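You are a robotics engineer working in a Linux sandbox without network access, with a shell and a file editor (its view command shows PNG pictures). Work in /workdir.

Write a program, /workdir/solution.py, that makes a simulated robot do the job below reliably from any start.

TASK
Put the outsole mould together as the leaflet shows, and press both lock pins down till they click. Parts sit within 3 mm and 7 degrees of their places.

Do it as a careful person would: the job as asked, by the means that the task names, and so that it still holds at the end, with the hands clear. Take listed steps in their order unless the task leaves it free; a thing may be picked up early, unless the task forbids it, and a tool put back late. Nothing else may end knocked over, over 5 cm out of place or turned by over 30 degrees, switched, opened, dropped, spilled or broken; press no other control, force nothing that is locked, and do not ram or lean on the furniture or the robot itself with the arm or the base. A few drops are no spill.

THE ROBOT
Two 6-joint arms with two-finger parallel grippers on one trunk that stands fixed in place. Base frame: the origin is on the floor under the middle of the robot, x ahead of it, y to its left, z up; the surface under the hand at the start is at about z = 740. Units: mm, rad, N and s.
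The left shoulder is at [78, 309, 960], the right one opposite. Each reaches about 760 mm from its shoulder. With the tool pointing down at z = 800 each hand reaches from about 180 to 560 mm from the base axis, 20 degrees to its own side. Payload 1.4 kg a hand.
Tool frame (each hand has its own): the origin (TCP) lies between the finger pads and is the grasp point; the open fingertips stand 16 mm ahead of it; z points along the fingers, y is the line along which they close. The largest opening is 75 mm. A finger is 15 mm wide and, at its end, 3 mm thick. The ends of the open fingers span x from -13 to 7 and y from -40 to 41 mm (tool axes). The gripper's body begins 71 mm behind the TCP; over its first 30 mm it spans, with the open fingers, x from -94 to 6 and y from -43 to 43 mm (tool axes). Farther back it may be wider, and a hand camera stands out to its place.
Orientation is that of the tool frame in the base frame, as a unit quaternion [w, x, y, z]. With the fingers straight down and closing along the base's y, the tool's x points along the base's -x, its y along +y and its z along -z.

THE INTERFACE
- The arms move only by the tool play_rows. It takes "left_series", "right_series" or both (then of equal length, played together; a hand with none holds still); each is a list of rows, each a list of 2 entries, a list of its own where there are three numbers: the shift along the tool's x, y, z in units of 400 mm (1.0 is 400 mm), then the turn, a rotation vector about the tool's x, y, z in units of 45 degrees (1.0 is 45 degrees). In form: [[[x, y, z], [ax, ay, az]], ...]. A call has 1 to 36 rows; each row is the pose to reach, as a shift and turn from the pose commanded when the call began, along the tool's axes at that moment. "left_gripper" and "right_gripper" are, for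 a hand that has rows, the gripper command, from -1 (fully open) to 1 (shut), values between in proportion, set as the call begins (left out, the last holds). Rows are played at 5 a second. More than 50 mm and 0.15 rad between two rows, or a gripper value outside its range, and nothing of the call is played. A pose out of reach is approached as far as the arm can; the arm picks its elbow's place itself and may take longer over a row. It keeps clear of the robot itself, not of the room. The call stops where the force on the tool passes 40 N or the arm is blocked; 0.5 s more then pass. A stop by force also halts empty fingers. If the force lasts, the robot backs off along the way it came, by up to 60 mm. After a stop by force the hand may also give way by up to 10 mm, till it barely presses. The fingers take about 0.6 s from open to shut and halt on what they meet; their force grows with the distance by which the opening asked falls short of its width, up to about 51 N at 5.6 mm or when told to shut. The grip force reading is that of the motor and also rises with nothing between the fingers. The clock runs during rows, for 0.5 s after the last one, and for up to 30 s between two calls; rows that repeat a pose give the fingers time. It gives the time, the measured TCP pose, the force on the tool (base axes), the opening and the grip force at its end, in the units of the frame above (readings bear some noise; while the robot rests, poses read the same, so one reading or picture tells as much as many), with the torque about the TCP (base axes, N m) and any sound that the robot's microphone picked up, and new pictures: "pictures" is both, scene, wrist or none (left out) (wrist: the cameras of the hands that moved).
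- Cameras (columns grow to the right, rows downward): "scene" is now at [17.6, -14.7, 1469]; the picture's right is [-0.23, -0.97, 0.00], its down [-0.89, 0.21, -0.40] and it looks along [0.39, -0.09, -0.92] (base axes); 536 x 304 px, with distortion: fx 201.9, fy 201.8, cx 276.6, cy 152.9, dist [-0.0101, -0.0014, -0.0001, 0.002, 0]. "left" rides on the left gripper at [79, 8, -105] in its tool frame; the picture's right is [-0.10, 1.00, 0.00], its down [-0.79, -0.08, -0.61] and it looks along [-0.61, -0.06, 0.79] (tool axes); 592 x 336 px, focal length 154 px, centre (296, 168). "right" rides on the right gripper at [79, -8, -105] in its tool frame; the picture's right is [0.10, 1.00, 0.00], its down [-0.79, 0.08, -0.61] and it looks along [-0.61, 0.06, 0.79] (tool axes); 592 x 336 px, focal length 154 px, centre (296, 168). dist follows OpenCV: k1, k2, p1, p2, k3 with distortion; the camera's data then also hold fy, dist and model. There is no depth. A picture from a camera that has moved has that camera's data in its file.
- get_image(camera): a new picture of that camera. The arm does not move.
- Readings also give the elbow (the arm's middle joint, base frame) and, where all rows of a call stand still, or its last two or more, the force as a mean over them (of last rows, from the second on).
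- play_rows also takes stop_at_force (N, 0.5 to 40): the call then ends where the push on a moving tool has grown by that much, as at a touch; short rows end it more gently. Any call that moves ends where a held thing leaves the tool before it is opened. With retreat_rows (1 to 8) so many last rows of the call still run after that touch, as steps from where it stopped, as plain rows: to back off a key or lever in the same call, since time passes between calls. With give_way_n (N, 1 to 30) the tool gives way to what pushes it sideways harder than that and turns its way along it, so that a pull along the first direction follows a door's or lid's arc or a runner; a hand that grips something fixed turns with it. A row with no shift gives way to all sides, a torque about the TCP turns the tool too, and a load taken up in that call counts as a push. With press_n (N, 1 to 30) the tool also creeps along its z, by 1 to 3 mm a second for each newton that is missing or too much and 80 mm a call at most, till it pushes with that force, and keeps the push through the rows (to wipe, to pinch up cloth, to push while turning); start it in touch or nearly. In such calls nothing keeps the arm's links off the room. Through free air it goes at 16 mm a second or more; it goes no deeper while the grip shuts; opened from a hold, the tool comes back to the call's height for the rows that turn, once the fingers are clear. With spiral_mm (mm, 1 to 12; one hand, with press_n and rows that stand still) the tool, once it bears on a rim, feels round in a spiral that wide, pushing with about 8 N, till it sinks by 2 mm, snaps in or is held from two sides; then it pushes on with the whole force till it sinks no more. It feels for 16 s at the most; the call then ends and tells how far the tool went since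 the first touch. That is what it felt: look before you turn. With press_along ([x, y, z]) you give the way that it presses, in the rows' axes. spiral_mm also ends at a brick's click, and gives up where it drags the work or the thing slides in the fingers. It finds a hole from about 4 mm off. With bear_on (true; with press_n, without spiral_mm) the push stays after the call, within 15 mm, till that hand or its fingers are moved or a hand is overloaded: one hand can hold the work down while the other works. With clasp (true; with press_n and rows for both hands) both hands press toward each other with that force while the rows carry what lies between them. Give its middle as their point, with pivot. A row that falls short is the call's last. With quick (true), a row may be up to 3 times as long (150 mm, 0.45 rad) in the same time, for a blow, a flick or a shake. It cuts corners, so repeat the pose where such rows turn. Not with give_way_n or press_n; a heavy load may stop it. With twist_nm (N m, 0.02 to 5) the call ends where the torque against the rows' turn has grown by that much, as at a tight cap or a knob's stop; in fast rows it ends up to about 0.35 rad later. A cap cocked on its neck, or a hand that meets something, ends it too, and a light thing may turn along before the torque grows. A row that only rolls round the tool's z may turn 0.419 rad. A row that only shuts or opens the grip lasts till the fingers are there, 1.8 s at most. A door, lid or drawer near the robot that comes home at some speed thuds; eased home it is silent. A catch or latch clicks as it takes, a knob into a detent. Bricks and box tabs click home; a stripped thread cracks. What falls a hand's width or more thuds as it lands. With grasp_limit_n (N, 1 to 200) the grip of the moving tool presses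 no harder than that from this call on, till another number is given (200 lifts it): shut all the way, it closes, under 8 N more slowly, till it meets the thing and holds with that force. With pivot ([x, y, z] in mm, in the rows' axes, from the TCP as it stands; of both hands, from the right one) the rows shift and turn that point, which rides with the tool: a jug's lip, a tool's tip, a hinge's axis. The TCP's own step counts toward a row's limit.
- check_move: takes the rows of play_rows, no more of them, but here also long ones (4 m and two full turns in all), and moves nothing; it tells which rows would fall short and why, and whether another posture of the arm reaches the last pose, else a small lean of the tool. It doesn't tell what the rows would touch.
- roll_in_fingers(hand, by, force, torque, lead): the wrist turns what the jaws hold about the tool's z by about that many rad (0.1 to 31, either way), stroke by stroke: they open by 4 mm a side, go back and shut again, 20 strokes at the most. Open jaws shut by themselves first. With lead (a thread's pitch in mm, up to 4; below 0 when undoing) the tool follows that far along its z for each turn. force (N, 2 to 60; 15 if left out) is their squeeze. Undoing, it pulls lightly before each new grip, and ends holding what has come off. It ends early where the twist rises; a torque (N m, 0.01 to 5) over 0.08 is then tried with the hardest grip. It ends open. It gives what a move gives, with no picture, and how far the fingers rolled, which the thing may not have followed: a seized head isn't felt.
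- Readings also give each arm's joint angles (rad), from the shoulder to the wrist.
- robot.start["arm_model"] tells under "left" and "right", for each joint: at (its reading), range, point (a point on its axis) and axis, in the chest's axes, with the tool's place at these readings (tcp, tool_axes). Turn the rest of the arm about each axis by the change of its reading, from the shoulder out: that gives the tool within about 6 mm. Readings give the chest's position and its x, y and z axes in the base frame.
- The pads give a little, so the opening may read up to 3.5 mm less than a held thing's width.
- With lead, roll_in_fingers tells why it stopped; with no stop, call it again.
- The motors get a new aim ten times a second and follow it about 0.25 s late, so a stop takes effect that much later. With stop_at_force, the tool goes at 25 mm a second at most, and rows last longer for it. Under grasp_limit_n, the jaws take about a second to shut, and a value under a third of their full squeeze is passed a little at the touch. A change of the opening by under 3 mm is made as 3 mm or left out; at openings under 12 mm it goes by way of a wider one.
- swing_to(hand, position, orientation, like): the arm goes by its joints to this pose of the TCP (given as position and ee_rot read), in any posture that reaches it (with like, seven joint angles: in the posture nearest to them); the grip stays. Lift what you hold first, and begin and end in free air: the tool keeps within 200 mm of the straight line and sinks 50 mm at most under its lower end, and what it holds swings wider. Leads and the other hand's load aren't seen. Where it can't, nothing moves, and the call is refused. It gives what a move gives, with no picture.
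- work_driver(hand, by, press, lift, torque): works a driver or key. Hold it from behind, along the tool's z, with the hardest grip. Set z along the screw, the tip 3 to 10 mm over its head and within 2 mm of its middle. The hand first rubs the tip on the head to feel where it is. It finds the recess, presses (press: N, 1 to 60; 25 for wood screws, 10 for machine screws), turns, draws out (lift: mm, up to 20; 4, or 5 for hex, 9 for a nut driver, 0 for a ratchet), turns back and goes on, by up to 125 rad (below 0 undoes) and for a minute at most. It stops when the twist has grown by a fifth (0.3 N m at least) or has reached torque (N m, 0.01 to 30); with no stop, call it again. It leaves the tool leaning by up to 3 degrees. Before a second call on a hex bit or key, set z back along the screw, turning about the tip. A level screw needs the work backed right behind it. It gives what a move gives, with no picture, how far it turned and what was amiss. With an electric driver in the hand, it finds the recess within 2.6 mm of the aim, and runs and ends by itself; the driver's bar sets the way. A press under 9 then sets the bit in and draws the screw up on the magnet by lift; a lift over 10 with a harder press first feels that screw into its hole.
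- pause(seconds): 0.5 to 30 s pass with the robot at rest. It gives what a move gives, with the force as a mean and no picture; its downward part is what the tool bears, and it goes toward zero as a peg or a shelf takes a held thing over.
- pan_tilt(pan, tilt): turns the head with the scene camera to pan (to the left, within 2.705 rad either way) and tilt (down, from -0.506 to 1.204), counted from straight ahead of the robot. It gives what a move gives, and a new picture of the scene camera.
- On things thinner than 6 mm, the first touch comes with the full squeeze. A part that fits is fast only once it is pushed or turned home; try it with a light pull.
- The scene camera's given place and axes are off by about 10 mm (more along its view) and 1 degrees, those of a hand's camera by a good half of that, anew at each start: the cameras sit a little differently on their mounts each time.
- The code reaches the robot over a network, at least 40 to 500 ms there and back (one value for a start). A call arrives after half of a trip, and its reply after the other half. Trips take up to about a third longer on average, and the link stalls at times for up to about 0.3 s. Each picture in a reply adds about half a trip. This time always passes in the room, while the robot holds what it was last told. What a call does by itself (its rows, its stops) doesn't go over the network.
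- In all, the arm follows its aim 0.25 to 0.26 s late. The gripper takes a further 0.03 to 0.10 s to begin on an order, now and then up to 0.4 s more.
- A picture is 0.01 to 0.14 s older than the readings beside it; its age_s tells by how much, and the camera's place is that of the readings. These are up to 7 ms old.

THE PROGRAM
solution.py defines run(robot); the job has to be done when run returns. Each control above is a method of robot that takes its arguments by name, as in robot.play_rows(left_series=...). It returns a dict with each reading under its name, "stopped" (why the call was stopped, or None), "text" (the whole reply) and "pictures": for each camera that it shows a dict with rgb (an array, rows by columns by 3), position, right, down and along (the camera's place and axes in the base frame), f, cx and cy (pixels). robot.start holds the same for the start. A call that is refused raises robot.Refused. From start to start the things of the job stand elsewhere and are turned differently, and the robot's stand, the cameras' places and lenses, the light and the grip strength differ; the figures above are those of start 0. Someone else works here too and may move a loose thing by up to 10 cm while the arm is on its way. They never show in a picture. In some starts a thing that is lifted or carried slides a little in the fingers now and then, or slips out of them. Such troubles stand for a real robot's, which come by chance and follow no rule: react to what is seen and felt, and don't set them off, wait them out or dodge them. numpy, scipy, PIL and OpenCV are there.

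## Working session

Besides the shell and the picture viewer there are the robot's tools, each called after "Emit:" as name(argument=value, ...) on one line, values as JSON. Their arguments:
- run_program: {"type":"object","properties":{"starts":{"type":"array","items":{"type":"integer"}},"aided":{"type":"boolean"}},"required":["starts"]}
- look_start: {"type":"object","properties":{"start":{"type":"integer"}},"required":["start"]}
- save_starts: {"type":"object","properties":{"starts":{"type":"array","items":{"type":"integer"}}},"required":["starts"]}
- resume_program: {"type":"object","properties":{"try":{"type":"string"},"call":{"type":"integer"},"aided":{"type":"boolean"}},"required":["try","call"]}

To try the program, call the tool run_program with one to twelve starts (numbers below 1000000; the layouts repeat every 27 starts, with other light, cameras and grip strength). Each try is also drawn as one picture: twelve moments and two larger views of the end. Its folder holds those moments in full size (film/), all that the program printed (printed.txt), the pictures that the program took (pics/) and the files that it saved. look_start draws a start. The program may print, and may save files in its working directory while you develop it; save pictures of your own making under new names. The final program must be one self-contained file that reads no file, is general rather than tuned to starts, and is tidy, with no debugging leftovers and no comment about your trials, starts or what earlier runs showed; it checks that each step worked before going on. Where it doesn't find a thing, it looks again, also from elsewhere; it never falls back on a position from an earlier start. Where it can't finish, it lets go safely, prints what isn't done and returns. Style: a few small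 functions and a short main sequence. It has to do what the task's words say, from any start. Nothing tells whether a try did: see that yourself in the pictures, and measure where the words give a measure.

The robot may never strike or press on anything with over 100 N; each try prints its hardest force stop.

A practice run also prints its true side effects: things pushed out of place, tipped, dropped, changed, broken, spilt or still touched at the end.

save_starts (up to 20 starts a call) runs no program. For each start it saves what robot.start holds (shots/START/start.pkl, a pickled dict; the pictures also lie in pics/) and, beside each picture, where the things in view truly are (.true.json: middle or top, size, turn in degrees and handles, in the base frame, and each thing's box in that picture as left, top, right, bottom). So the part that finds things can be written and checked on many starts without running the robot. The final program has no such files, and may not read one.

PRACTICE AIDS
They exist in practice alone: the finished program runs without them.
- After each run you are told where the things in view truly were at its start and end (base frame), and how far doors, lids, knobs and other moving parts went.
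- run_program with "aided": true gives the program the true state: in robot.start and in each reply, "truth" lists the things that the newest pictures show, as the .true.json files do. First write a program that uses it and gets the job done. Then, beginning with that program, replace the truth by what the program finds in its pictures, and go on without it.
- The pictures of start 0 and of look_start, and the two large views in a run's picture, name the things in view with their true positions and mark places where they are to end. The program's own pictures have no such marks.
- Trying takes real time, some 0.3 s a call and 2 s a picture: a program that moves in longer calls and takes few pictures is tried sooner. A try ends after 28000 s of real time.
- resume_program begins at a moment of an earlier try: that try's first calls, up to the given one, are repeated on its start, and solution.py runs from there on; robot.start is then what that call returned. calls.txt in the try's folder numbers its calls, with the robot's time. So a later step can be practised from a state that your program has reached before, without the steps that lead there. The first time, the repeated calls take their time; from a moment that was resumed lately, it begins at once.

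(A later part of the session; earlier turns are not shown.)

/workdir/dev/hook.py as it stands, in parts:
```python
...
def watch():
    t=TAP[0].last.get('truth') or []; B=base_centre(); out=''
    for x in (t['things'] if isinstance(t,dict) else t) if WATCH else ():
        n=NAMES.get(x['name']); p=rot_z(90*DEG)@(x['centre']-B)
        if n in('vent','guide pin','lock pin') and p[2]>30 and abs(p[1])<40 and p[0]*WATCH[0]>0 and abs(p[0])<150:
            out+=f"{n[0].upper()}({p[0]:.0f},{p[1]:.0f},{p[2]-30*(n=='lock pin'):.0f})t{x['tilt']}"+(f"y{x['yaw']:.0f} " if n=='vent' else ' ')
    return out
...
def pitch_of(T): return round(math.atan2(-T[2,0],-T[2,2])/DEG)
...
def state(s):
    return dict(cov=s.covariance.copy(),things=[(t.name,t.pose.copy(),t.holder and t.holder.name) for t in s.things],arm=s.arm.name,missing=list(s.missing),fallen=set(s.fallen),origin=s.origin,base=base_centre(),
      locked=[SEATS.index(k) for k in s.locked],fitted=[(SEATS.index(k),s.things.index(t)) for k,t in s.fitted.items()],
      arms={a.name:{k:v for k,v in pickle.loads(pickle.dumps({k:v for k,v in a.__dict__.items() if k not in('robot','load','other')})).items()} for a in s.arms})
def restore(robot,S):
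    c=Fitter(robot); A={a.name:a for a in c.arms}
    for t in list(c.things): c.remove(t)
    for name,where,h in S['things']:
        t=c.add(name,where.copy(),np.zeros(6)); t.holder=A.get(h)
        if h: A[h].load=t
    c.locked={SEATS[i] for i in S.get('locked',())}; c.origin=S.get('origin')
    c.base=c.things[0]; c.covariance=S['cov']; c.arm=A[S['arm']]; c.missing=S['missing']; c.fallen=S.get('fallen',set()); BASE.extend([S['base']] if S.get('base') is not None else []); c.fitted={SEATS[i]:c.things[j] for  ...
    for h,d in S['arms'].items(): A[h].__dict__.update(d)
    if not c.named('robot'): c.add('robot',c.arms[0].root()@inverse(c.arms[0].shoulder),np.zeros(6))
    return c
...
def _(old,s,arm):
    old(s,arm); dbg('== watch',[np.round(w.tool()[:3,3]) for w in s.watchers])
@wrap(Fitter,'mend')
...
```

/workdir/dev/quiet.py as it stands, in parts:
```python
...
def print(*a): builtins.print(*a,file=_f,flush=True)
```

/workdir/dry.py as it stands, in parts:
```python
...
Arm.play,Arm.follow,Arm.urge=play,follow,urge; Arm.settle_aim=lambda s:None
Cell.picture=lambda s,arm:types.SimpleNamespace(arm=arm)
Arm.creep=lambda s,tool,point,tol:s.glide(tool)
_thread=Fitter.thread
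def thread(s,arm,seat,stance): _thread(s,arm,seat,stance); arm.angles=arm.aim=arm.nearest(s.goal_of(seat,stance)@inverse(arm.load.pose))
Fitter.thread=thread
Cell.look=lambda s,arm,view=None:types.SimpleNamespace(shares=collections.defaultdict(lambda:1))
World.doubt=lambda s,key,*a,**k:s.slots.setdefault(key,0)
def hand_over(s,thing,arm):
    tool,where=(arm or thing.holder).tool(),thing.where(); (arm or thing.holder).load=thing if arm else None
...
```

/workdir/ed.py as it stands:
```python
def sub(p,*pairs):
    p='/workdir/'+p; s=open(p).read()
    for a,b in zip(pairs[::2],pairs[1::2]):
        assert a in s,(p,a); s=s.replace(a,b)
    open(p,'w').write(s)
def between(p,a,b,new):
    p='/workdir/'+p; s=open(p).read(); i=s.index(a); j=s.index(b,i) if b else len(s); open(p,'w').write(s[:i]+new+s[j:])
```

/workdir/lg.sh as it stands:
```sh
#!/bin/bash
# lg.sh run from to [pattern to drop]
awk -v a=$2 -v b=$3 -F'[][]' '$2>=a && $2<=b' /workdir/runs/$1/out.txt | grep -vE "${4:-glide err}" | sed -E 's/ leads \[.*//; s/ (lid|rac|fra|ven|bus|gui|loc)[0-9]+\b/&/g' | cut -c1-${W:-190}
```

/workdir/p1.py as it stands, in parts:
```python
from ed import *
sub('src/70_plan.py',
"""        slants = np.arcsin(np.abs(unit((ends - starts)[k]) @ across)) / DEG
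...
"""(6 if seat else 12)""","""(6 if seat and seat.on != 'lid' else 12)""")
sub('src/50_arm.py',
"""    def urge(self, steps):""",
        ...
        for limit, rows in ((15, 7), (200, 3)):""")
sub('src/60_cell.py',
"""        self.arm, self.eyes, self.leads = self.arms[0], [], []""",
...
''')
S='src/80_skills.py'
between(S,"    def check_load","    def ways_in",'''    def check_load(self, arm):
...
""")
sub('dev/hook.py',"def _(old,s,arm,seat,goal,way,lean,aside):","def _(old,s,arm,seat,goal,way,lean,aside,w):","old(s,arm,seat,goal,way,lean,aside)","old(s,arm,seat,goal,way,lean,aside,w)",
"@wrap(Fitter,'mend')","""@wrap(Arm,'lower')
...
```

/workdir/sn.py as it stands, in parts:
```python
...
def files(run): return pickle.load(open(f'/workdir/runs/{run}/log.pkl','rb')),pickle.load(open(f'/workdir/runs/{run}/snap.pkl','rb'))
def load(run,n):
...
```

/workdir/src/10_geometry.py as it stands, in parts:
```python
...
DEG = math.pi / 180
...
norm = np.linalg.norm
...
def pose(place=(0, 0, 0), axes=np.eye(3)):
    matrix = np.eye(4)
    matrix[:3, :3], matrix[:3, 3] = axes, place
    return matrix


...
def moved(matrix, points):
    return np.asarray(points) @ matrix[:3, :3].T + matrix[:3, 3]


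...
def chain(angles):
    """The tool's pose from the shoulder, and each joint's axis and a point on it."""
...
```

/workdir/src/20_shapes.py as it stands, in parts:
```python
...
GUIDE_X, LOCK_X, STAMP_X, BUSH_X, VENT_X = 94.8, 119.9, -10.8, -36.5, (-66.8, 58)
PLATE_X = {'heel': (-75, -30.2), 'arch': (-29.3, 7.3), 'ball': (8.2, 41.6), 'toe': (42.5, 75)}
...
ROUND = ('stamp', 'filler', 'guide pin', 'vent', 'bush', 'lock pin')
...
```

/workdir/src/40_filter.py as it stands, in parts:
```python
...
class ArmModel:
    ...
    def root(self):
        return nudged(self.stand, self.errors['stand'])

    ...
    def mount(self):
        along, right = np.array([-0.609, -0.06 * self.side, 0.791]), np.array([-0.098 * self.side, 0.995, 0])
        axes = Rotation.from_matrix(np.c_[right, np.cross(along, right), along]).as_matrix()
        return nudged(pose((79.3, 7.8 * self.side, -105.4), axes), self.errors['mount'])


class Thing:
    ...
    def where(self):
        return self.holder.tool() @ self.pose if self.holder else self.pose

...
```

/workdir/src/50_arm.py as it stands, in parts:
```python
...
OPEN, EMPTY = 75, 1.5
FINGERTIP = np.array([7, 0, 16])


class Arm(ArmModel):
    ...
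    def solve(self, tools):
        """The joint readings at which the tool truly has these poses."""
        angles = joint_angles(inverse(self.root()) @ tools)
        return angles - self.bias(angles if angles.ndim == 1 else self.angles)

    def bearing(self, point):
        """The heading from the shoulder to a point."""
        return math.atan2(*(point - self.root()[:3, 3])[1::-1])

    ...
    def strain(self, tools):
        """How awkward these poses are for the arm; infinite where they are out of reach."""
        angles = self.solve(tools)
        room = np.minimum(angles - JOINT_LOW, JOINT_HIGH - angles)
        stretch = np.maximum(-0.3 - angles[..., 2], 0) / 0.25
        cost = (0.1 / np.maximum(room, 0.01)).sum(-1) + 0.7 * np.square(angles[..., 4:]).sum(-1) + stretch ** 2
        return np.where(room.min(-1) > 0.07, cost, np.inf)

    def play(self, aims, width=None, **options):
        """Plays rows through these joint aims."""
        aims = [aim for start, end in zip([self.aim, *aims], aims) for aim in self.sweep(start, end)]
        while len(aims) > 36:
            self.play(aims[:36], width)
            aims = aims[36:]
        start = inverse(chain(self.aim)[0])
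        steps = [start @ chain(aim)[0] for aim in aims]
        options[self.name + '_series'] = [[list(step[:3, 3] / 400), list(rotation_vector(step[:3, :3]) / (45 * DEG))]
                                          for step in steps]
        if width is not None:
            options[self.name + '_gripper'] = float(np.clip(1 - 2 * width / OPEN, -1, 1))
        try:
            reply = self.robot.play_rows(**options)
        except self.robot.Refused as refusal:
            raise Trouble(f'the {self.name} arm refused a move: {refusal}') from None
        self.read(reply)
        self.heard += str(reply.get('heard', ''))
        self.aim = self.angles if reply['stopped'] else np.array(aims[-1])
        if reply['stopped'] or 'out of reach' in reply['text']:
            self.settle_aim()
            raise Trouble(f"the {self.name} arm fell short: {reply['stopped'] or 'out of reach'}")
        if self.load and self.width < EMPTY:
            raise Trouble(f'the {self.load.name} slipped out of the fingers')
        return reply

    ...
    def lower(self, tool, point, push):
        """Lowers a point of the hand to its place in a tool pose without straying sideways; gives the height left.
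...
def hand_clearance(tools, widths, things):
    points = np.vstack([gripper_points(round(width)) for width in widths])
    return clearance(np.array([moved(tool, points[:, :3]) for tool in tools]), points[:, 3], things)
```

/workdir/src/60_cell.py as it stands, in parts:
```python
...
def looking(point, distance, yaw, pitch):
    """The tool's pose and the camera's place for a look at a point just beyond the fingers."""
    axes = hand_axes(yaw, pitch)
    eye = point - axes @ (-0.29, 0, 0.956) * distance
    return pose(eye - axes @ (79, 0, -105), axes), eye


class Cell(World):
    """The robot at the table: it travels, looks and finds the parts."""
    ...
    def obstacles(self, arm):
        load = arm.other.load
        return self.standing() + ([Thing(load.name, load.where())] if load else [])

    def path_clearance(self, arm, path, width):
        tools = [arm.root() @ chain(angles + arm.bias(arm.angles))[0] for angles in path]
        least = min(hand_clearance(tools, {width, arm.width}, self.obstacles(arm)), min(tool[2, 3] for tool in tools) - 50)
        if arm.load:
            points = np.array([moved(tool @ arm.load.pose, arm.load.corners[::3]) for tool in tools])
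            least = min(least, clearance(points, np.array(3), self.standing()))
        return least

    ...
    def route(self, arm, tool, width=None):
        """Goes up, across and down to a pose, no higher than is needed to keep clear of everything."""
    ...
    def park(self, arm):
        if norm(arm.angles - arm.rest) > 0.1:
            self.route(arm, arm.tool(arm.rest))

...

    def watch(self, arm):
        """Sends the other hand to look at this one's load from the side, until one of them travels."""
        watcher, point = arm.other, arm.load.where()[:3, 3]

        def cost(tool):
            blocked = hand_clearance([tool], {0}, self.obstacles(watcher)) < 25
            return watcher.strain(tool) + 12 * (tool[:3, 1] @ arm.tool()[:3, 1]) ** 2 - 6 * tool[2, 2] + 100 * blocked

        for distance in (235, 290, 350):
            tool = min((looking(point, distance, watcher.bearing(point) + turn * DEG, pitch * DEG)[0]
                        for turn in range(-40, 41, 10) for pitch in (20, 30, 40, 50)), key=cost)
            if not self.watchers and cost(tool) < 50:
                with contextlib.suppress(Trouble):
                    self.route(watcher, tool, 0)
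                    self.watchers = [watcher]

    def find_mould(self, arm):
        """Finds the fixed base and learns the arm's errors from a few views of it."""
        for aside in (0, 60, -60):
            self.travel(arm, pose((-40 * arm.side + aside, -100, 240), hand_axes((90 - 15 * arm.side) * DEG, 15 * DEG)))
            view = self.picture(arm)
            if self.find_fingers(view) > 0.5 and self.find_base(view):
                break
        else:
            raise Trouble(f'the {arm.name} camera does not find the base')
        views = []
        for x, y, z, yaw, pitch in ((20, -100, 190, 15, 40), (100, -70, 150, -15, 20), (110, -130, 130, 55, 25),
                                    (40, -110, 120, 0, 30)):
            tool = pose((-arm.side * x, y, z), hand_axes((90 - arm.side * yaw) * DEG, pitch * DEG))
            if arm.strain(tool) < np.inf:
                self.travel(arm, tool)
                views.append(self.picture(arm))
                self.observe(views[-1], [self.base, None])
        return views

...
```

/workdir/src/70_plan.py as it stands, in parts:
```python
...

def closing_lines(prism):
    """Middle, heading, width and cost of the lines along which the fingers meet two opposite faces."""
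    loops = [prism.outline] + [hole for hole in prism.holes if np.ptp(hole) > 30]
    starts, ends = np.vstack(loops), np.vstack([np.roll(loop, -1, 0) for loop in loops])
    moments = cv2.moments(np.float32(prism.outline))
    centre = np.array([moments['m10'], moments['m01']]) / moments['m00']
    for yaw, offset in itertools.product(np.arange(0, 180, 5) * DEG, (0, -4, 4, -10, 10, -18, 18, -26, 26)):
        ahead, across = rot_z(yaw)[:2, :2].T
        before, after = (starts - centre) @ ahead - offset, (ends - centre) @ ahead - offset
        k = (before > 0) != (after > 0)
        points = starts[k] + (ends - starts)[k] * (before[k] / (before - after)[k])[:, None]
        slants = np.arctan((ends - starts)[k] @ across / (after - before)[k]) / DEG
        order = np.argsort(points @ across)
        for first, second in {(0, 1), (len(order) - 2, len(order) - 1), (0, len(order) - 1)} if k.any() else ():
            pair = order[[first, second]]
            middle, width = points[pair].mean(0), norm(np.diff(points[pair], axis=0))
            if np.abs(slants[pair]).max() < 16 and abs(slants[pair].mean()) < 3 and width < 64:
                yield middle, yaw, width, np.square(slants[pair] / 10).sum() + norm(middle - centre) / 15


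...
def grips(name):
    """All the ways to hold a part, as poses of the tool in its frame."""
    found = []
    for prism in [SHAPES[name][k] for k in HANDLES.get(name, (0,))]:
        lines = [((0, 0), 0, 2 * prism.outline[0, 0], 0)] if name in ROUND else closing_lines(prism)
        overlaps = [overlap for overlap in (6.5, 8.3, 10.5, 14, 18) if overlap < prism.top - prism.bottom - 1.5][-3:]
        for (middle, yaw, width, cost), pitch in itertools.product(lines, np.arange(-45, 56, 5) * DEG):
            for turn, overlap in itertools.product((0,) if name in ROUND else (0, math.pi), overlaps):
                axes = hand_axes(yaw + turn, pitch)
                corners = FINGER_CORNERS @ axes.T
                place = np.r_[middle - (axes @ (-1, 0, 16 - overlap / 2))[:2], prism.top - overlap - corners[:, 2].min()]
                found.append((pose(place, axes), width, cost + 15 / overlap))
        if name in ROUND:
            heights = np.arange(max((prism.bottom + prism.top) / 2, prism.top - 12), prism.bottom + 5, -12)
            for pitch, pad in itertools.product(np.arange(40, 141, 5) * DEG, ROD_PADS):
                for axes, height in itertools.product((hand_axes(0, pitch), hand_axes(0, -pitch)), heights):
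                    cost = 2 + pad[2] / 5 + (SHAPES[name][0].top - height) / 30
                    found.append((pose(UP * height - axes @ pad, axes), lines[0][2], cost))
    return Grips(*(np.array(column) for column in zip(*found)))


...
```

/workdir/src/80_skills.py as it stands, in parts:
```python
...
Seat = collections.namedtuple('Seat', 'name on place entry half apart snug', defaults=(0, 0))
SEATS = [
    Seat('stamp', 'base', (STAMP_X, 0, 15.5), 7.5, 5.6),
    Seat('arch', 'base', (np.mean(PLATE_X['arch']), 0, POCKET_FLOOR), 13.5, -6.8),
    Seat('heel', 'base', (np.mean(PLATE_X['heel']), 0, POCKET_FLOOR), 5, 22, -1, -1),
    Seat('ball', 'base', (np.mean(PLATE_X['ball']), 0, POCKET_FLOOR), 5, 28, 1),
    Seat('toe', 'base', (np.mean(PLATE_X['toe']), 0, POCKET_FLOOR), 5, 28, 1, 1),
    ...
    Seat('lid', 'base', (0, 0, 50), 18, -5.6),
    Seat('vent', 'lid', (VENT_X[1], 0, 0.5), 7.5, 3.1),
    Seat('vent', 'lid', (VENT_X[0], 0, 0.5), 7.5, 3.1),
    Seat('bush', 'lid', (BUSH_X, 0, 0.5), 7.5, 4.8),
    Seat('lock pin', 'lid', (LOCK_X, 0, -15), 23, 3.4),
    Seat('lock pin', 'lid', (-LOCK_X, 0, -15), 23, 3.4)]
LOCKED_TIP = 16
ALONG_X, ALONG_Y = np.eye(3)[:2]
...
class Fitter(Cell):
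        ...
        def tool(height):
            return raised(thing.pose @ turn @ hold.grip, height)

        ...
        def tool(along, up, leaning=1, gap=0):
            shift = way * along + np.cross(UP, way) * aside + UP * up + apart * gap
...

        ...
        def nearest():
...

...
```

```bash
cd /workdir; cat > p2.py <<'E'
from ed import *
sub('src/80_skills.py',"""    Seat('vent', 'lid', (VENT_X[1], 0, 0.5), 7.5, 3.1),
    Seat('vent', 'lid', (VENT_X[0], 0, 0.5), 7.5, 3.1),
    Seat('bush', 'lid', (BUSH_X, 0, 0.5), 7.5, 4.8),
""","""    Seat('bush', 'lid', (BUSH_X, 0, 0.5), 7.5, 4.8),
    Seat('vent', 'lid', (VENT_X[1], 0, 0.5), 7.5, 3.1),
    Seat('vent', 'lid', (VENT_X[0], 0, 0.5), 7.5, 3.1),
""")
sub('dev/hook.py',"return dict(cov=s.covariance.copy(),things=[(t.name,t.pose.copy(),t.holder and t.holder.name) for t in s.things],arm=s.arm.name,","return dict(v2=1,cov=s.covariance.copy(),things=[(t.name,t.pose.copy(),t.holder and t.holder.name) for t in s.things],arm=s.arm.name,",
"c.fitted={SEATS[i]:c.things[j] for i,j in S['fitted']}","c.fitted={SEATS[i if 'v2' in S else {10:11,11:12,12:10}.get(i,i)]:c.things[j] for i,j in S['fitted']}")
sub('dry.py',"Cell.picture=lambda s,arm:types.SimpleNamespace(arm=arm)","Cell.picture=lambda s,arm:types.SimpleNamespace(arm=arm)\ndef lower(s,tool,point,push): s.angles=s.aim=s.nearest(tool); Q[0]=min(Q[0],s.angles[2]); return 0\nArm.lower=lower\n_watch=Cell.watch\ndef watch(s,arm):\n    _watch(s,arm)\n    if not s.watchers: NOTES.append('NOWATCH')\nCell.watch=watch",
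"types.SimpleNamespace(shares=collections.defaultdict(lambda:1))","types.SimpleNamespace(shares=collections.defaultdict(lambda:1),camera=arm.tool()@arm.mount())")
E
python3 p2.py; (timeout 550 python3 dry.py all 0 1 2 3 4 5 > /tmp/d1.txt 2>&1 &  timeout 550 python3 dry.py all 6 7 8 9 10 11 > /tmp/d2.txt 2>&1; wait); cat /tmp/d1.txt /tmp/d2.txt
```

```text
0 [547 -89] arc r25/25c7 L12 | hee r30/30c16>[ 210 -165] r-25/-25c10 | bal r25/25c9 | toe r5/5c14 q-1.0 | fil r30/30c5 q-1.1 | gui l55/55c12 L8 q-1.1 | gui l35/35c5 q-0.8 | fra r20/20c7 L12 | lid l10/10c7>[ -70 -165] r25/25c4 L12 q-0.9 | bus l40/40c6 q-0.9 | ven r45/45c8 | ven l35/35c7 q-1.1 | loc l40/40c19>[ 122 -220](7s) o32w20t0.0 r-35/55c8 o32w20t-0.0 q-1.1 | loc DRAG from [-220  241] hit-3 l45/45c29>[ 122 -220](5s) o26w7t-0.3 r-35/55c8 o32w20t-0.0 q-0.8
1 [547 -89] arc r45/45c11 q-1.1 | hee r40/40c11 | bal r-15/-15c9 | toe r30/30c10 | fil r30/30c5 q-1.1 | gui l55/55c12 L12 q-1.1 | gui l35/35c5 q-0.8 | fra r25/25c7 L12 | lid l10/10c7>[ -70 -165] r25/25c4 L12 q-1.1 | bus l40/40c6 q-0.9 | ven r45/45c8 | ven l35/35c7 q-1.1 | loc l0/0c14>[ -24 -193](5s) o32w20t0.0 r-35/55c8 o32w20t-0.0 q-0.9 | loc l-25/65c14(6s) o32w20t0.3
2 [497 110] sta r40/40c6 L12 q-1.0 | arc r50/50c10 q-1.1 | hee r0/0c10>[  70 -220] l-5/-5c6 q-1.0 | bal r35/35c11 q-1.1 | toe r35/35c11 q-1.1 | fil r45/45c8 L12 q-1.1 | gui l25/25c3 q-0.8 | gui l25/25c3 q-0.8 | fra l0/0c7 | lid l15/15c4 L12 | bus l10/10c3 | ven l20/20c3 q-0.9 | ven l10/10c4 | loc l15/15c15>[-210 -217](5s) o19w7t0.0 l-35/55c8 o32w20t0.0 | loc l-35/55c8 o32w20t0.0 q-0.9
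3 [597 -89] sta r35/35c5 | arc r35/35c7 L12 q-1.1 | hee DRAG from [ 377 -108] DRAG from [ 447 -108] DRAG from [ 517 -108] DRAG from [482 -48] DRAG from [416 -24] **loop** q-1.0 | bal r5/5c16>[ 210 -220] r-30/-30c12 q-1.0 | toe r45/45c17 L4 q-0.9 | fil r40/40c6 q-0.9 | gui l40/40c14>twin L12 r45/45c6 q-1.1 | gui l45/45c6 | fra r35/35c10 L12 q-1.1 | lid l35/35c12>[  70 -165] r35/35c5 L12 q-1.1 | bus l50/50c8 q-0.9 | ven r55/55c10 q-0.8 | ven l45/45c8 q-1.0 | loc r15/15c15>[ 185 -246] o32w20t0.0 r-35/55c8 o32w20t-0.0 q-1.1 | loc l-25/65c24(6s) o32w20t-0.3 q-1.1
4 [547 -89] sta r25/25c4 | arc r25/25c4 L12 | hee r40/40c10 | bal r-10/-10c9 | toe r40/40c26>[280 -40] r25/25c10 q-1.0 | fil r30/30c5 q-1.1 | gui l55/55c12 L8 q-1.1 | gui l35/35c5 q-0.8 | fra r20/20c8 L12 | lid r45/45c9 | bus l40/40c6 q-0.9 | ven r45/45c8 | ven l35/35c7 q-1.1 | loc DRAG from [-296  202] hit-2 l45/45c23>[  94 -246](6s) o19w7t0.3 r-35/55c8 o32w20t-0.0 q-1.1 | loc l0/0c15>[-325 -246](6s) o19w7t0.0 l-35/55c8 o32w20t-0.0 q-1.1
5 [497  60] arc l25/25c7 q-1.1 | hee r20/20c10>[   0 -220] l10/10c5 q-1.1 | bal r45/45c16>[ 140 -165] l25/25c7 q-1.1 | toe r30/30c11 | fil r40/40c6 L12 q-0.9 | gui l30/30c4 L12 q-0.9 | gui l20/20c3 q-1.1 | fra l20/20c6 L12 q-1.1 | lid l25/25c5 L12 | bus l20/20c3 | ven l25/25c4 q-0.9 | ven l10/10c4 q-1.1 | loc l35/35c18>[ 262 -220](6s) o19w7t0.0 r-35/55c8 o32w20t-0.0 q-1.1 | loc l0/0c13>[-210 -217](6s) o32w20t0.0 l-35/55c8 o32w20t0.0 q-0.8
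6 [547 -39] arc r0/0c11>[ 280 -110] r30/30c6 L12 | hee r45/45c11 q-1.1 | bal r-20/-20c10 q-1.0 | toe r20/20c18>[ 280 -165] r-20/-20c11 | fil r35/35c6 L12 q-0.9 | gui l50/50c8 L12 q-1.0 | gui l30/30c4 q-1.0 | fra r30/30c8 L12 q-0.9 | lid l10/10c8>[ -70 -165] r30/30c5 L12 | bus l35/35c5 q-0.9 | ven l45/45c8 q-0.9 | ven l35/35c6 | loc l10/10c24>[  45 -193](8s) o19w7t-0.5 r-35/55c8 o32w20t-0.0 q-0.8 | loc l-25/65c12(6s) o32w20t0.0
7 [447  10] sta r20/20c3 q-1.0 | arc r10/10c9>[ -70 -220] l15/15c4 q-1.0 | hee r45/45c15>[  70 -110] l5/5c5 q-1.1 | bal r10/10c7 | toe r10/10c8 | fil r25/25c4 | gui l30/30c4 q-1.0 | gui l10/10c2 q-0.9 | fra l10/10c8 L12 | lid l20/20c4 q-0.9 | bus l10/10c3 | ven l20/20c4 q-1.1 | ven l10/10c4 | loc l15/15c14>[ 192 -220](6s) o32w20t0.0 r-35/55c8 o32w20t-0.0 q-1.0 | loc l10/10c14>[ 192 -220](6s) o32w20t0.0 r-35/55c8 o32w20t-0.0 q-0.9
8 [447  10] sta r20/20c4 q-1.0 | arc r20/20c6 q-1.1 | hee r25/25c8 q-1.1 | bal r35/35c8 q-1.1 | toe r0/0c12>[210 -40] r10/10c7 | fil r25/25c4 q-0.9 | gui l30/30c4 q-0.8 | gui l10/10c2 q-0.9 | fra r15/15c5 q-0.9 | lid l20/20c4 | bus l10/10c3 | ven l20/20c4 q-1.1 | ven l10/10c4 | loc l15/15c15>[ 192 -220](6s) o32w20t0.0 r-35/55c8 o32w20t-0.0 q-1.1 | loc l0/0c15>[ 122 -220](6s) o32w20t0.0 r-35/55c8 o32w20t-0.0
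9 [547  10] arc r45/45c12 q-1.1 | hee r5/5c13>[  70 -220] l35/35c9 | bal r40/40c9 q-1.1 | toe r35/35c11 | fil l30/30c5 q-0.9 | gui l45/45c7 L12 q-1.1 | gui l30/30c4 q-1.1 | fra r35/35c8 L12 q-1.0 | lid l50/50c10 L12 q-1.1 | bus l30/30c5 | ven l40/40c6 q-0.8 | ven l25/25c5 q-1.1 | loc l0/0c23>[-185 -246](11s) o19w7t0.5 l-35/55c8 o32w20t-0.0 q-0.9 | loc l-5/-5c15>[-255 -246](9s) o19w7t0.0 l-35/55c8 o32w20t-0.0 q-0.9
10 [547  10] arc r-5/-5c11>[  70 -220] l30/30c6 L12 | hee r0/0c13>[ 140 -165] l35/35c9 | bal r35/35c9 q-1.1 | toe r35/35c22>[ 210 -165] r-35/-35c14 | fil l40/40c7 q-0.9 | gui l45/45c7 L12 q-1.1 | gui l30/30c4 q-1.1 | fra r0/0c15>[ 280 -110] r35/35c8 L12 q-1.0 | lid l35/35c8 L12 | bus l30/30c5 | ven l40/40c6 q-0.8 | ven l25/25c5 q-1.1 | loc l20/20c15>[ 192 -220] o32w20t0.0 r-35/55c8 o32w20t-0.0 q-1.1 | loc l5/5c14>[ 115 -193](6s) o32w20t0.0 r-35/55c8 o32w20t-0.0 q-1.1
11 [547  60] arc r-5/-5c9>[ 140 -220] l25/25c5 L12 | hee r45/45c31>[ -70 -110] l30/30c8 q-1.1 | bal r5/5c16>[ 140 -220] l40/40c12 q-0.9 | toe r25/25c17>[   0 -220] r40/40c14 q-1.1 | fil r45/45c8 L12 q-1.1 | gui l35/35c5 L12 q-1.1 | gui l30/30c4 q-1.1 | fra l30/30c9 L12 q-1.1 | lid l30/30c7 L12 q-1.1 | bus l25/25c4 | ven l35/35c5 q-0.8 | ven l25/25c4 q-0.8 | loc l20/20c15>[ 185 -193] o19w7t0.0 r-35/55c8 o32w20t-0.0 | loc l0/0c14>[-185 -246](7s) o32w20t0.0 l-35/55c8 o32w20t0.0
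```

```bash
cd /workdir; cat > p3.py <<'E'
from ed import *
sub('src/70_plan.py',"""            if np.abs(slants[pair]).max() < 16 and abs(slants[pair].mean()) < 3 and width < 64:""",
"""            if np.abs(slants[pair]).max() < 16 and abs(slants[pair].mean()) < askew and width < 64:""",
"""def closing_lines(prism):""","""def closing_lines(prism, askew):""",
"""        lines = [((0, 0), 0, 2 * prism.outline[0, 0], 0)] if name in ROUND else closing_lines(prism)""",
"""        lines = closing_lines(prism, 16 if name in PLATE_X else 3)
        lines = [((0, 0), 0, 2 * prism.outline[0, 0], 0)] if name in ROUND else lines""")
E
python3 p3.py; python3 dry.py heel 3; python3 res.py 050_start0 9 "[c.fit(s) for s in SEATS[:13] if s not in c.fitted]; c.park(c.arm)"
```

```text
3 [597 -89] hee r45/45c16(7s) L5 q-0.9
resume 050_start0 at call 762
```

Emit:
resume_program(try="050_start0", call=762, aided=true)

```text
start 0: the program ran to its end; ended at 1915 s after 53 calls; force stops 0; side effects: md lid is still touched; picture: runs/054_start0/film.png
truly, at the start (base frame, mm): heel tread plate middle [619.0, -313.0, 752.0], turned -77.0 degrees; arch tread plate middle [495.0, -296.0, 747.0], turned 5.0 degrees; ball tread plate middle [365.0, -392.0, 747.0], turned -114.0 degrees; toe tread plate middle [539.0, -408.0, 747.0], turned -25.0 degrees; heel filler middle [350.0, -244.0, 745.0], turned -94.0 degrees; mould frame middle [404.0, -57.0, 751.0], turned -77.0 degrees; mould lid middle [491.0, 147.0, 755.0], turned 2.0 degrees; guide pin middle [617.0, 235.0, 782.0], turned -90.0 degrees; air vent middle [403.0, 235.0, 776.0], turned -90.0 degrees; guide pin middle [577.0, 235.0, 782.0], turned -90.0 degrees; air vent middle [369.0, 235.0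, 776.0], turned -90.0 degrees; pouring bush middle [443.0, 235.0, 779.0], turned -90.0 degrees; lock pin middle [763.0, 113.0, 750.0], turned -56.0 degrees; lock pin middle [678.0, 110.0, 750.0], turned -117.0 degrees; yellow sandal middle [427.0, 495.0, 760.0], turned -5.0 degrees; shoe box right lid wing middle [381.0, 673.0, 741.0], turned to 0.0 degrees (shut 90.0, open 0.0)
truly, at the end (base frame, mm): heel tread plate middle [547.0, -37.0, 775.0], turned -90.0 degrees; arch tread plate middle [548.0, -78.0, 770.0], turned -90.0 degrees; ball tread plate middle [547.0, -114.0, 770.0], turned -89.0 degrees; toe tread plate middle [546.0, -148.0, 770.0], turned -89.0 degrees; size stamp middle [548.0, -80.0, 766.0], turned -169.0 degrees; heel filler middle [547.0, -36.0, 783.0], turned -79.0 degrees; mould frame middle [546.0, -91.0, 779.0], turned -90.0 degrees; mould lid middle [522.0, -96.0, 839.0], turned -90.0 degrees; pouring bush middle [443.0, 235.0, 779.0], turned -90.0 degrees; lock pin middle [763.0, 113.0, 750.0], turned -56.0 degrees; lock pin middle [678.0, 110.0, 750.0], turned -117.0 degrees; mould leaflet middle [813.0, -170.0, 873.0], turned -74.0 degrees
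truly, parts that move: shoe box right lid wing turns from 90 (shut) to 0 (open) degrees: 0 at the start, 0 to 0 on the way, 0 at the end; shoe box lid flap turns from 90 (shut) to 0 (open) degrees: 0 at the start, 0 to 0 on the way, 0 at the end; shoe box lid turns from 90 (shut) to 0 (open) degrees: 0 at the start, 0 to 0 on the way, 0 at the end

    raise Trouble(f"the {self.name} arm fell short: {reply['stopped'] or 'out of reach'}")
<run_path>.Trouble: the left arm fell short: out of reach
```

```bash
cd /workdir; W=230 ./lg.sh 054_start0 0 100 xxx; tail -20 runs/054_start0/out.txt | grep -v '^\['
```

```text
[0] ===== 9 lid t 1809.7
[3] look l [-251. -92. 190.] inn [0.2 -0.1 -0.2] bas97 rac95 ven100 bus100 fra69 q3 -0.2 | 
[3]  recognise [-239. -55. 0.] lid@90:0.97 lid@-90:0.53 lid@-55:0.11 -> lid [-238.9 -57.4 0. ] yaw 90.0 up [0. 0.] true err [-2. -1.4 0. ] yaw 92 tilt 0
[3] == plan lid [-238.7 -56.2 -0. ] yaw 92.0 up [0. 0.] true err [-1.7 -0.2 -0. ] yaw 92 tilt 0 | l c7.4 w12 p5/5 y92/30 o24 tilt0.00 -> None [-140. -165. -0.] 0.5s
[5] look l [-238. -53. 63.] inn [-1.3 0.6 0.1] bas89 rac92 ven100 bus98 gui84 loc100 sta85 arc37 bal12 fil96 fra72 lid95 q3 -0.3 | 
[6]  glide err [-0.5 -0.3 0.2] [0.1 0.1 -0. ] F [0.9 1. 1.5] T [-239.4 -53.9 46.8]
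[7] look l [-239. -55. 46.] inn [0.6 -0.8 -0.6] bas88 rac91 ven93 bus98 gui90 sta64 arc15 bal30 fil97 fra73 lid93 q3 -0.3 | 
[8]  glide err [-0.5 -0.9 -0.8] [-0.3 0. -0. ] F [-0.3 0.5 1.4] T [-239.3 -54.5 27.7]
[9] look l [-239. -54. 28.] inn [-0. 0.1 0.2] bas81 rac93 ven67 bus88 gui86 sta59 bal35 fil97 fra75 lid91 q3 -0.3 | 
[12]  grip 0 moved [0. 0. 0.] w 13.7 T [-239.4 -54.4 27.9]
[13] look l [-239. -54. 28.] inn [0.2 0. -0.1] bas81 rac94 ven65 bus93 gui86 sta46 bal44 fil94 fra77 lid94 q3 -0.3 | lid [-239.1 -56.3 0.1] up [0.1 0.2] yaw 92.0 err [-2.1 -0.2 0.1]
[14]  glide err [-0.2 0.6 -2. ] [0.3 -0.2 0. ] F [0.4 -0.4 -5. ] lid [-239.2 -55.5 28. ] up [-0.1 -0.1] yaw 92.0 err [-2.2 -0.6 2. ]
[15] look l [-239. -53. 55.] inn [0.2 -0. -1.4] bas88 rac91 ven90 bus99 gui91 sta83 arc9 bal25 fil95 fra69 lid93 q3 -0.3 | lid [-238.8 -55.2 27. ] up [0. -0.1] yaw 92.0 err [-1.8 -0.2 1. ]
[18] look l [-140. -163. 48.] inn [0.1 0.6 0.3] bas92 fra91 lid88 q3 0.0 | lid [-141.1 -163.5 20.3] up [-0.1 -0.5] yaw 30.7 err [-0.3 -0.9 0.3]
[19]  urge lag [-2.1 -0.6 2. ] [-0.1 0.2 0.6] F [1.5 1.1 3.2] lid [-142.2 -165.6 0.5] up [0.2 0.1] yaw 30.6 err [-0.3 0.2 0.5] 
[21]  grip 21.7 moved [0. 0. 0.] w 21.6 T [-140.7 -164.7 28.3]
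[22]  glide err [-0.1 0.1 -1. ] [-0.4 0.4 -0. ] F [-1.3 -0.8 -2.8] T [-140.8 -164.6 57.4]
[24] look l [-140. -164. 57.] inn [-0. -0. -0.1] bas95 fra82 lid92 q3 -0.0 | 
[27] look r [-91. -213. 180.] inn [0. -0.2 -0.5] bas95 rac85 fra79 q3 0.0 | 
[27]  recognise [-141. -166. 0.] lid@30:0.98 lid@-150:0.54 lid@175:0.11 -> lid [-142.9 -165.8 0. ] yaw 30.0 up [0. 0.] true err [-1.1 -0. 0. ] yaw 30 tilt 0
[27] == plan lid [-142.9 -166. -0. ] yaw 30.5 up [0. 0.] true err [-1.1 -0.2 -0. ] yaw 30 tilt 0 | r c4.2 w36 p30/30 y121/90 o48 tilt0.00 -> lid [0. -0. 50.] 0.0s
[29] look r [-137. -167. 64.] inn [-0.1 -0.1 0.5] bas100 rac80 ven89 ven83 bus90 gui82 bal4 toe11 fil56 fra75 lid78 q3 0.1 | 
[30]  glide err [-0.2 -0.1 -0.3] [0. 0.1 0.1] F [0. 0.4 2.3] T [-137.1 -167.8 47. ]
[31] look r [-137. -167. 47.] inn [0.5 0.4 -0.2] bas100 rac75 ven89 ven77 bus92 gui82 fil47 fra79 lid77 q3 0.1 | 
[32]  glide err [0.4 0.4 -0.1] [0. 0. -0.1] F [-0.4 0.1 2.1] T [-136.4 -167.3 29.1]
[33] look r [-137. -167. 29.] inn [-0.2 -0.2 0.2] bas100 rac86 ven65 ven62 fil50 fra78 lid77 q3 0.2 | 
[36]  grip 0 moved [0.2 -0.1 -0.1] w 37.8 T [-136.4 -167.6 29.3]
[37] look r [-136. -168. 29.] inn [0.1 0. 0.1] bas100 rac88 ven68 ven64 bus76 gui78 fil50 fra79 lid77 q3 0.2 | lid [-142.6 -166. -0.3] up [0.2 -0. ] yaw 30.9 err [-0.8 -0.2 -0.3]
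[38]  glide err [1.4 -1.1 -2.2] [-0.2 -0.2 -0. ] F [0. 0.3 -4.9] lid [-141.2 -167.2 27.5] up [-0. 0.2] yaw 30.8 err [-0.3 0.7 0.5]
[39] look r [-135. -169. 57.] inn [0.1 -0.6 -0.6] bas100 rac84 ven81 ven87 bus86 gui94 fil38 fra78 lid88 q3 0.1 | lid [-141.2 -167.7 26.9] up [-0. 0.1] yaw 30.8 err [-0.4 0.1 -0.1]
[39] == feel lid [0. 1.] -12 0 goal [0. -0. 50.]
[41] look r [5. -18. 126.] inn [-0.6 -0.3 -0.1] bas77 rac80 gui75 gui89 sta53 arc73 hee62 bal49 toe16 fil71 fra64 lid86 q3 0.0 | lid [0.7 -7.5 98.4] up [0. -12.] yaw -0.0 err [0.4 0.1 -0. ]
[42] == watch [array([-87., -23., 183.])]
[43]  glide err [-0.1 1. 1.9] [0.1 0.1 -0.1] F [-0.2 0.5 -0.5] lid [-0.1 -7.1 84. ] up [0. -12.] yaw -0.1 err [-1.4 0.5 0.7]
[45] look l [-87. -23. 184.] inn [-0.6 0.7 1. ] bas90 arc47 hee89 fil10 fra28 lid60 q3 -0.3 | lid [2.6 -14.5 78.4] up [-0.4 -8.5] yaw 0.1 err [-0.8 1.1 2.2]
[46] look r [8. -25. 105.] inn [0.2 -0.1 -0.1] bas64 rac72 sta30 arc38 hee33 fil33 fra72 lid75 q3 0.1 | lid [3.7 -15.8 76.9] up [-0.6 -9.2] yaw 0.1 err [0.3 -0.4 0.6]
[47] SOUND right hand out of reach, approached as far as the arm can: row 1 (row 1: the arm would meet the other arm; short by 4.0 mm and 0.017 rad)
[48] REFUSED swing_to it found no way there; nothing moved
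[48] TROUBLE the right arm fell short: out of reach
[48] == recover 37.8
[50] REFUSED swing_to it found no way there; nothing moved
[51]  glide err [3.2 -7.7 -1.4] [-3. -1.3 0.2] F [0.5 -0.4 -6. ] lid [6.5 -23.7 84.6] up [-1.7 -6.6] yaw 0.3 err [-0.2 -0.6 0.4]
[52] SOUND left hand out of reach, approached as far as the arm can: row 2 (row 2: the arm would meet the other arm; short by 8.0 mm and 0.0 rad)
[53] TROUBLE the left arm fell short: out of reach
[53] ^^^^^^^^^^^^^^^^^^^^^^
 last, *arm.line(above[1], tool, 12)], width)
 File "solution.py", line 1080, in route
 arm.follow([*arm.line(start, above[0], 20), first, *arm.sweep(first, middle), *arm.sweep(middle, last), last,
 ~~~~~~~~~~^^^^^^^^^^^^^^^^^^^^^^^^^^^^^^^^^^^^^^^^^^^^^^^^^^^^^^^^^^^^^^^^^^^^^^^^^^^^^^^^^^^^^^^^^^^^^^^^^^^
 last, *arm.line(above[1], tool, 12)], width)
 ^^^^^^^^^^^^^^^^^^^^^^^^^^^^^^^^^^^^^^^^^^^^
 File "solution.py", line 923, in follow
 self.play(aims, width)
 ~~~~~~~~~^^^^^^^^^^^^^
 File "solution.py", line 876, in play
 raise Trouble(f"the {self.name} arm fell short: {reply['stopped'] or 'out of reach'}")
<run_path>.Trouble: the left arm fell short: out of reach
```

```bash
cd /workdir; cat > p4.py <<'E'
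from ed import *
sub('src/50_arm.py',"""    def play(self, aims""",'''    def balls(self, angles):
        """Rows of middle and radius of balls that take in the hand and the forearm."""
        tool, _, pivots = chain(angles)
        middles = np.vstack([moved(tool, HAND_BALLS[:, :3]), np.linspace(pivots[2], pivots[3], 5)])
        return np.c_[moved(self.root(), middles), np.r_[HAND_BALLS[:, 3], np.full(5, 50)]]

    def gap(self, angles):
        """The room that these joint angles leave to the other arm."""
        mine, theirs = self.balls(angles)[:, None], self.other.balls(self.other.angles)
        return (norm((mine - theirs)[..., :3], axis=2) - (mine + theirs)[..., 3]).min()

    def play(self, aims''',
"""FINGERTIP = np.array([7, 0, 16])
""","""FINGERTIP = np.array([7, 0, 16])
HAND_BALLS = np.array([(0, 0, 0, 20), (-15, 0, -35, 45), (-44, 0, -90, 68), (60, 0, -105, 35), (-44, 0, -160, 55)])
""")
E
python3 p4.py; cat > t_gap.py <<'E'
from sn import *
for run,ns in [('054_start0',[45,46]),('050_start2',None),('044_start6',None),('050_start0',None)]:
    S=files(run)[1]; out=[]
    for n in ns or sorted(S):
        A=S[n]['arms']
        if not ns and min(norm(A[h]['angles']-np.array([0.6*(1 if h=='left' else -1),0,.3,1.2,0,0])) for h in A)<.2: continue
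        c,a,v=load(run,n); out.append(f'{n}:{a.gap(a.angles):.0f}')
    print(run,' '.join(out))
E
python3 t_gap.py
```

```text
054_start0 45:1 46:2
050_start2 649:-1 652:-0 653:0 665:1 666:1 678:4 679:4 691:1 692:-0 700:3 701:3 705:4 706:4 709:2 710:2 722:4 723:4 726:4 727:4 730:4 731:4 741:4 742:4 748:4 749:4 752:4 753:4 755:5 756:6 758:6 759:6 764:5 765:5 767:5 768:5 771:6 772:6 808:7 811:5 812:5 817:9 818:9 822:8 823:7 826:9 827:9 831:9 832:9 844:8 845:8 849:8 850:8 854:8 855:8 867:8 868:9 902:7 905:8 906:8 911:11 912:11 914:10 915:10 924:11 925:12 937:11 938:11 943:9 944:9
044_start6 
050_start0 
```

```bash
cd /workdir; cat > p5.py <<'E'
from ed import *
between('src/60_cell.py',"    def watch(self, arm)","    def find_mould",'''    def watch(self, arm):
        """Sends the other hand to look at this one's load from the side, until one of them travels."""
        watcher, point, options = arm.other, arm.load.where()[:3, 3], []
        if self.watchers:
            return
        for distance, turn, pitch in itertools.product(range(230, 351, 30), range(-40, 41, 10), range(20, 61, 10)):
            tool = looking(point, distance, watcher.bearing(point) + turn * DEG, pitch * DEG)[0]
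            cost = watcher.strain(tool) + 12 * (tool[:3, 1] @ arm.tool()[:3, 1]) ** 2 - 6 * tool[2, 2] + distance / 15
            if cost < np.inf:
                room = min(hand_clearance([tool], {0}, self.obstacles(watcher)), watcher.gap(watcher.solve(tool)))
                options.append((cost + max(32 - room, 0), tool))
        for _, tool in sorted(options, key=lambda option: option[0])[:3]:
            with contextlib.suppress(Trouble):
                self.route(watcher, tool, 0)
                self.watchers = [watcher]
                return
        self.park(watcher)

''')
sub('src/60_cell.py',"""        least = min(hand_clearance(tools, {width, arm.width}, self.obstacles(arm)), min(tool[2, 3] for tool in tools) - 50)""",
"""        least = min(hand_clearance(tools, {width, arm.width}, self.obstacles(arm)),
                    *(tool[2, 3] - 50 for tool in tools), *(arm.gap(angles) + 15 for angles in path))""")
sub('dev/hook.py',"[np.round(w.tool()[:3,3]) for w in s.watchers])","[(np.round(w.tool()[:3,3]),round(w.gap(w.angles)),round(norm((w.tool()@w.mount())[:3,3]-arm.load.where()[:3,3])),round(math.acos(abs(w.tool()[:3,1]@arm.tool()[:3,1]))/DEG),pitch_of(w.tool())) for w in s.watchers])")
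E
python3 p5.py;  python3 res.py 050_start0 9 "[c.fit(s) for s in SEATS[:13] if s not in c.fitted]; c.park(c.arm)"
```

```text
resume 050_start0 at call 762
```

Emit:
resume_program(try="050_start0", call=762, aided=true)

```text
start 0: the program ran to its end; ended at 2371 s after 373 calls; force stops 0; side effects: none; picture: runs/055_start0/film.png
truly, at the start (base frame, mm): heel tread plate middle [619.0, -313.0, 752.0], turned -77.0 degrees; arch tread plate middle [495.0, -296.0, 747.0], turned 5.0 degrees; ball tread plate middle [365.0, -392.0, 747.0], turned -114.0 degrees; toe tread plate middle [539.0, -408.0, 747.0], turned -25.0 degrees; heel filler middle [350.0, -244.0, 745.0], turned -94.0 degrees; mould frame middle [404.0, -57.0, 751.0], turned -77.0 degrees; mould lid middle [491.0, 147.0, 755.0], turned 2.0 degrees; guide pin middle [617.0, 235.0, 782.0], turned -90.0 degrees; air vent middle [403.0, 235.0, 776.0], turned -90.0 degrees; guide pin middle [577.0, 235.0, 782.0], turned -90.0 degrees; air vent middle [369.0, 235.0, 776.0], turned -90.0 degrees; pouring bush middle [443.0, 235.0, 779.0], turned -90.0 degrees; lock pin middle [763.0, 113.0, 750.0], turned -56.0 degrees; lock pin middle [678.0, 110.0, 750.0], turned -117.0 degrees; yellow sandal middle [427.0, 495.0, 760.0], turned -5.0 degrees; shoe box right lid wing middle [381.0, 673.0, 741.0], turned to 0.0 degrees (shut 90.0, open 0.0)
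truly, at the end (base frame, mm): mould frame middle [546.0, -90.0, 779.0], turned -90.0 degrees; mould lid middle [545.0, -90.0, 805.0], turned -90.0 degrees; guide pin middle [546.0, 4.0, 780.0], turned -102.0 degrees; air vent middle [546.0, -147.0, 800.0], turned -135.0 degrees; guide pin middle [546.0, -184.0, 780.0], turned -102.0 degrees; air vent middle [545.0, -23.0, 800.0], turned -136.0 degrees; pouring bush middle [546.0, -53.0, 803.0], turned -120.0 degrees; lock pin middle [763.0, 113.0, 750.0], turned -56.0 degrees; lock pin middle [678.0, 110.0, 750.0], turned -117.0 degrees; yellow sandal middle [427.0, 495.0, 760.0], turned -5.0 degrees; shoe box right lid wing middle [381.0, 673.0, 741.0], turned to 0.0 degrees (shut 90.0, open 0.0); shoe box lid flap middle [502.0, 580.0, 741.0], turned to 0.0 degrees (shut 90.0, open 0.0); buckle pack middle [577.0, 495.0, 751.0], turned -82.0 degrees; shoe box lid middle [502.0, 676.0, 741.0], turned to 0.0 degrees (shut 90.0, open 0.0)
truly, parts that move: shoe box right lid wing turns from 90 (shut) to 0 (open) degrees: 0 at the start, 0 to 0 on the way, 0 at the end; shoe box lid flap turns from 90 (shut) to 0 (open) degrees: 0 at the start, 0 to 0 on the way, 0 at the end; shoe box lid turns from 90 (shut) to 0 (open) degrees: 0 at the start, 0 to 0 on the way, 0 at the end
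```

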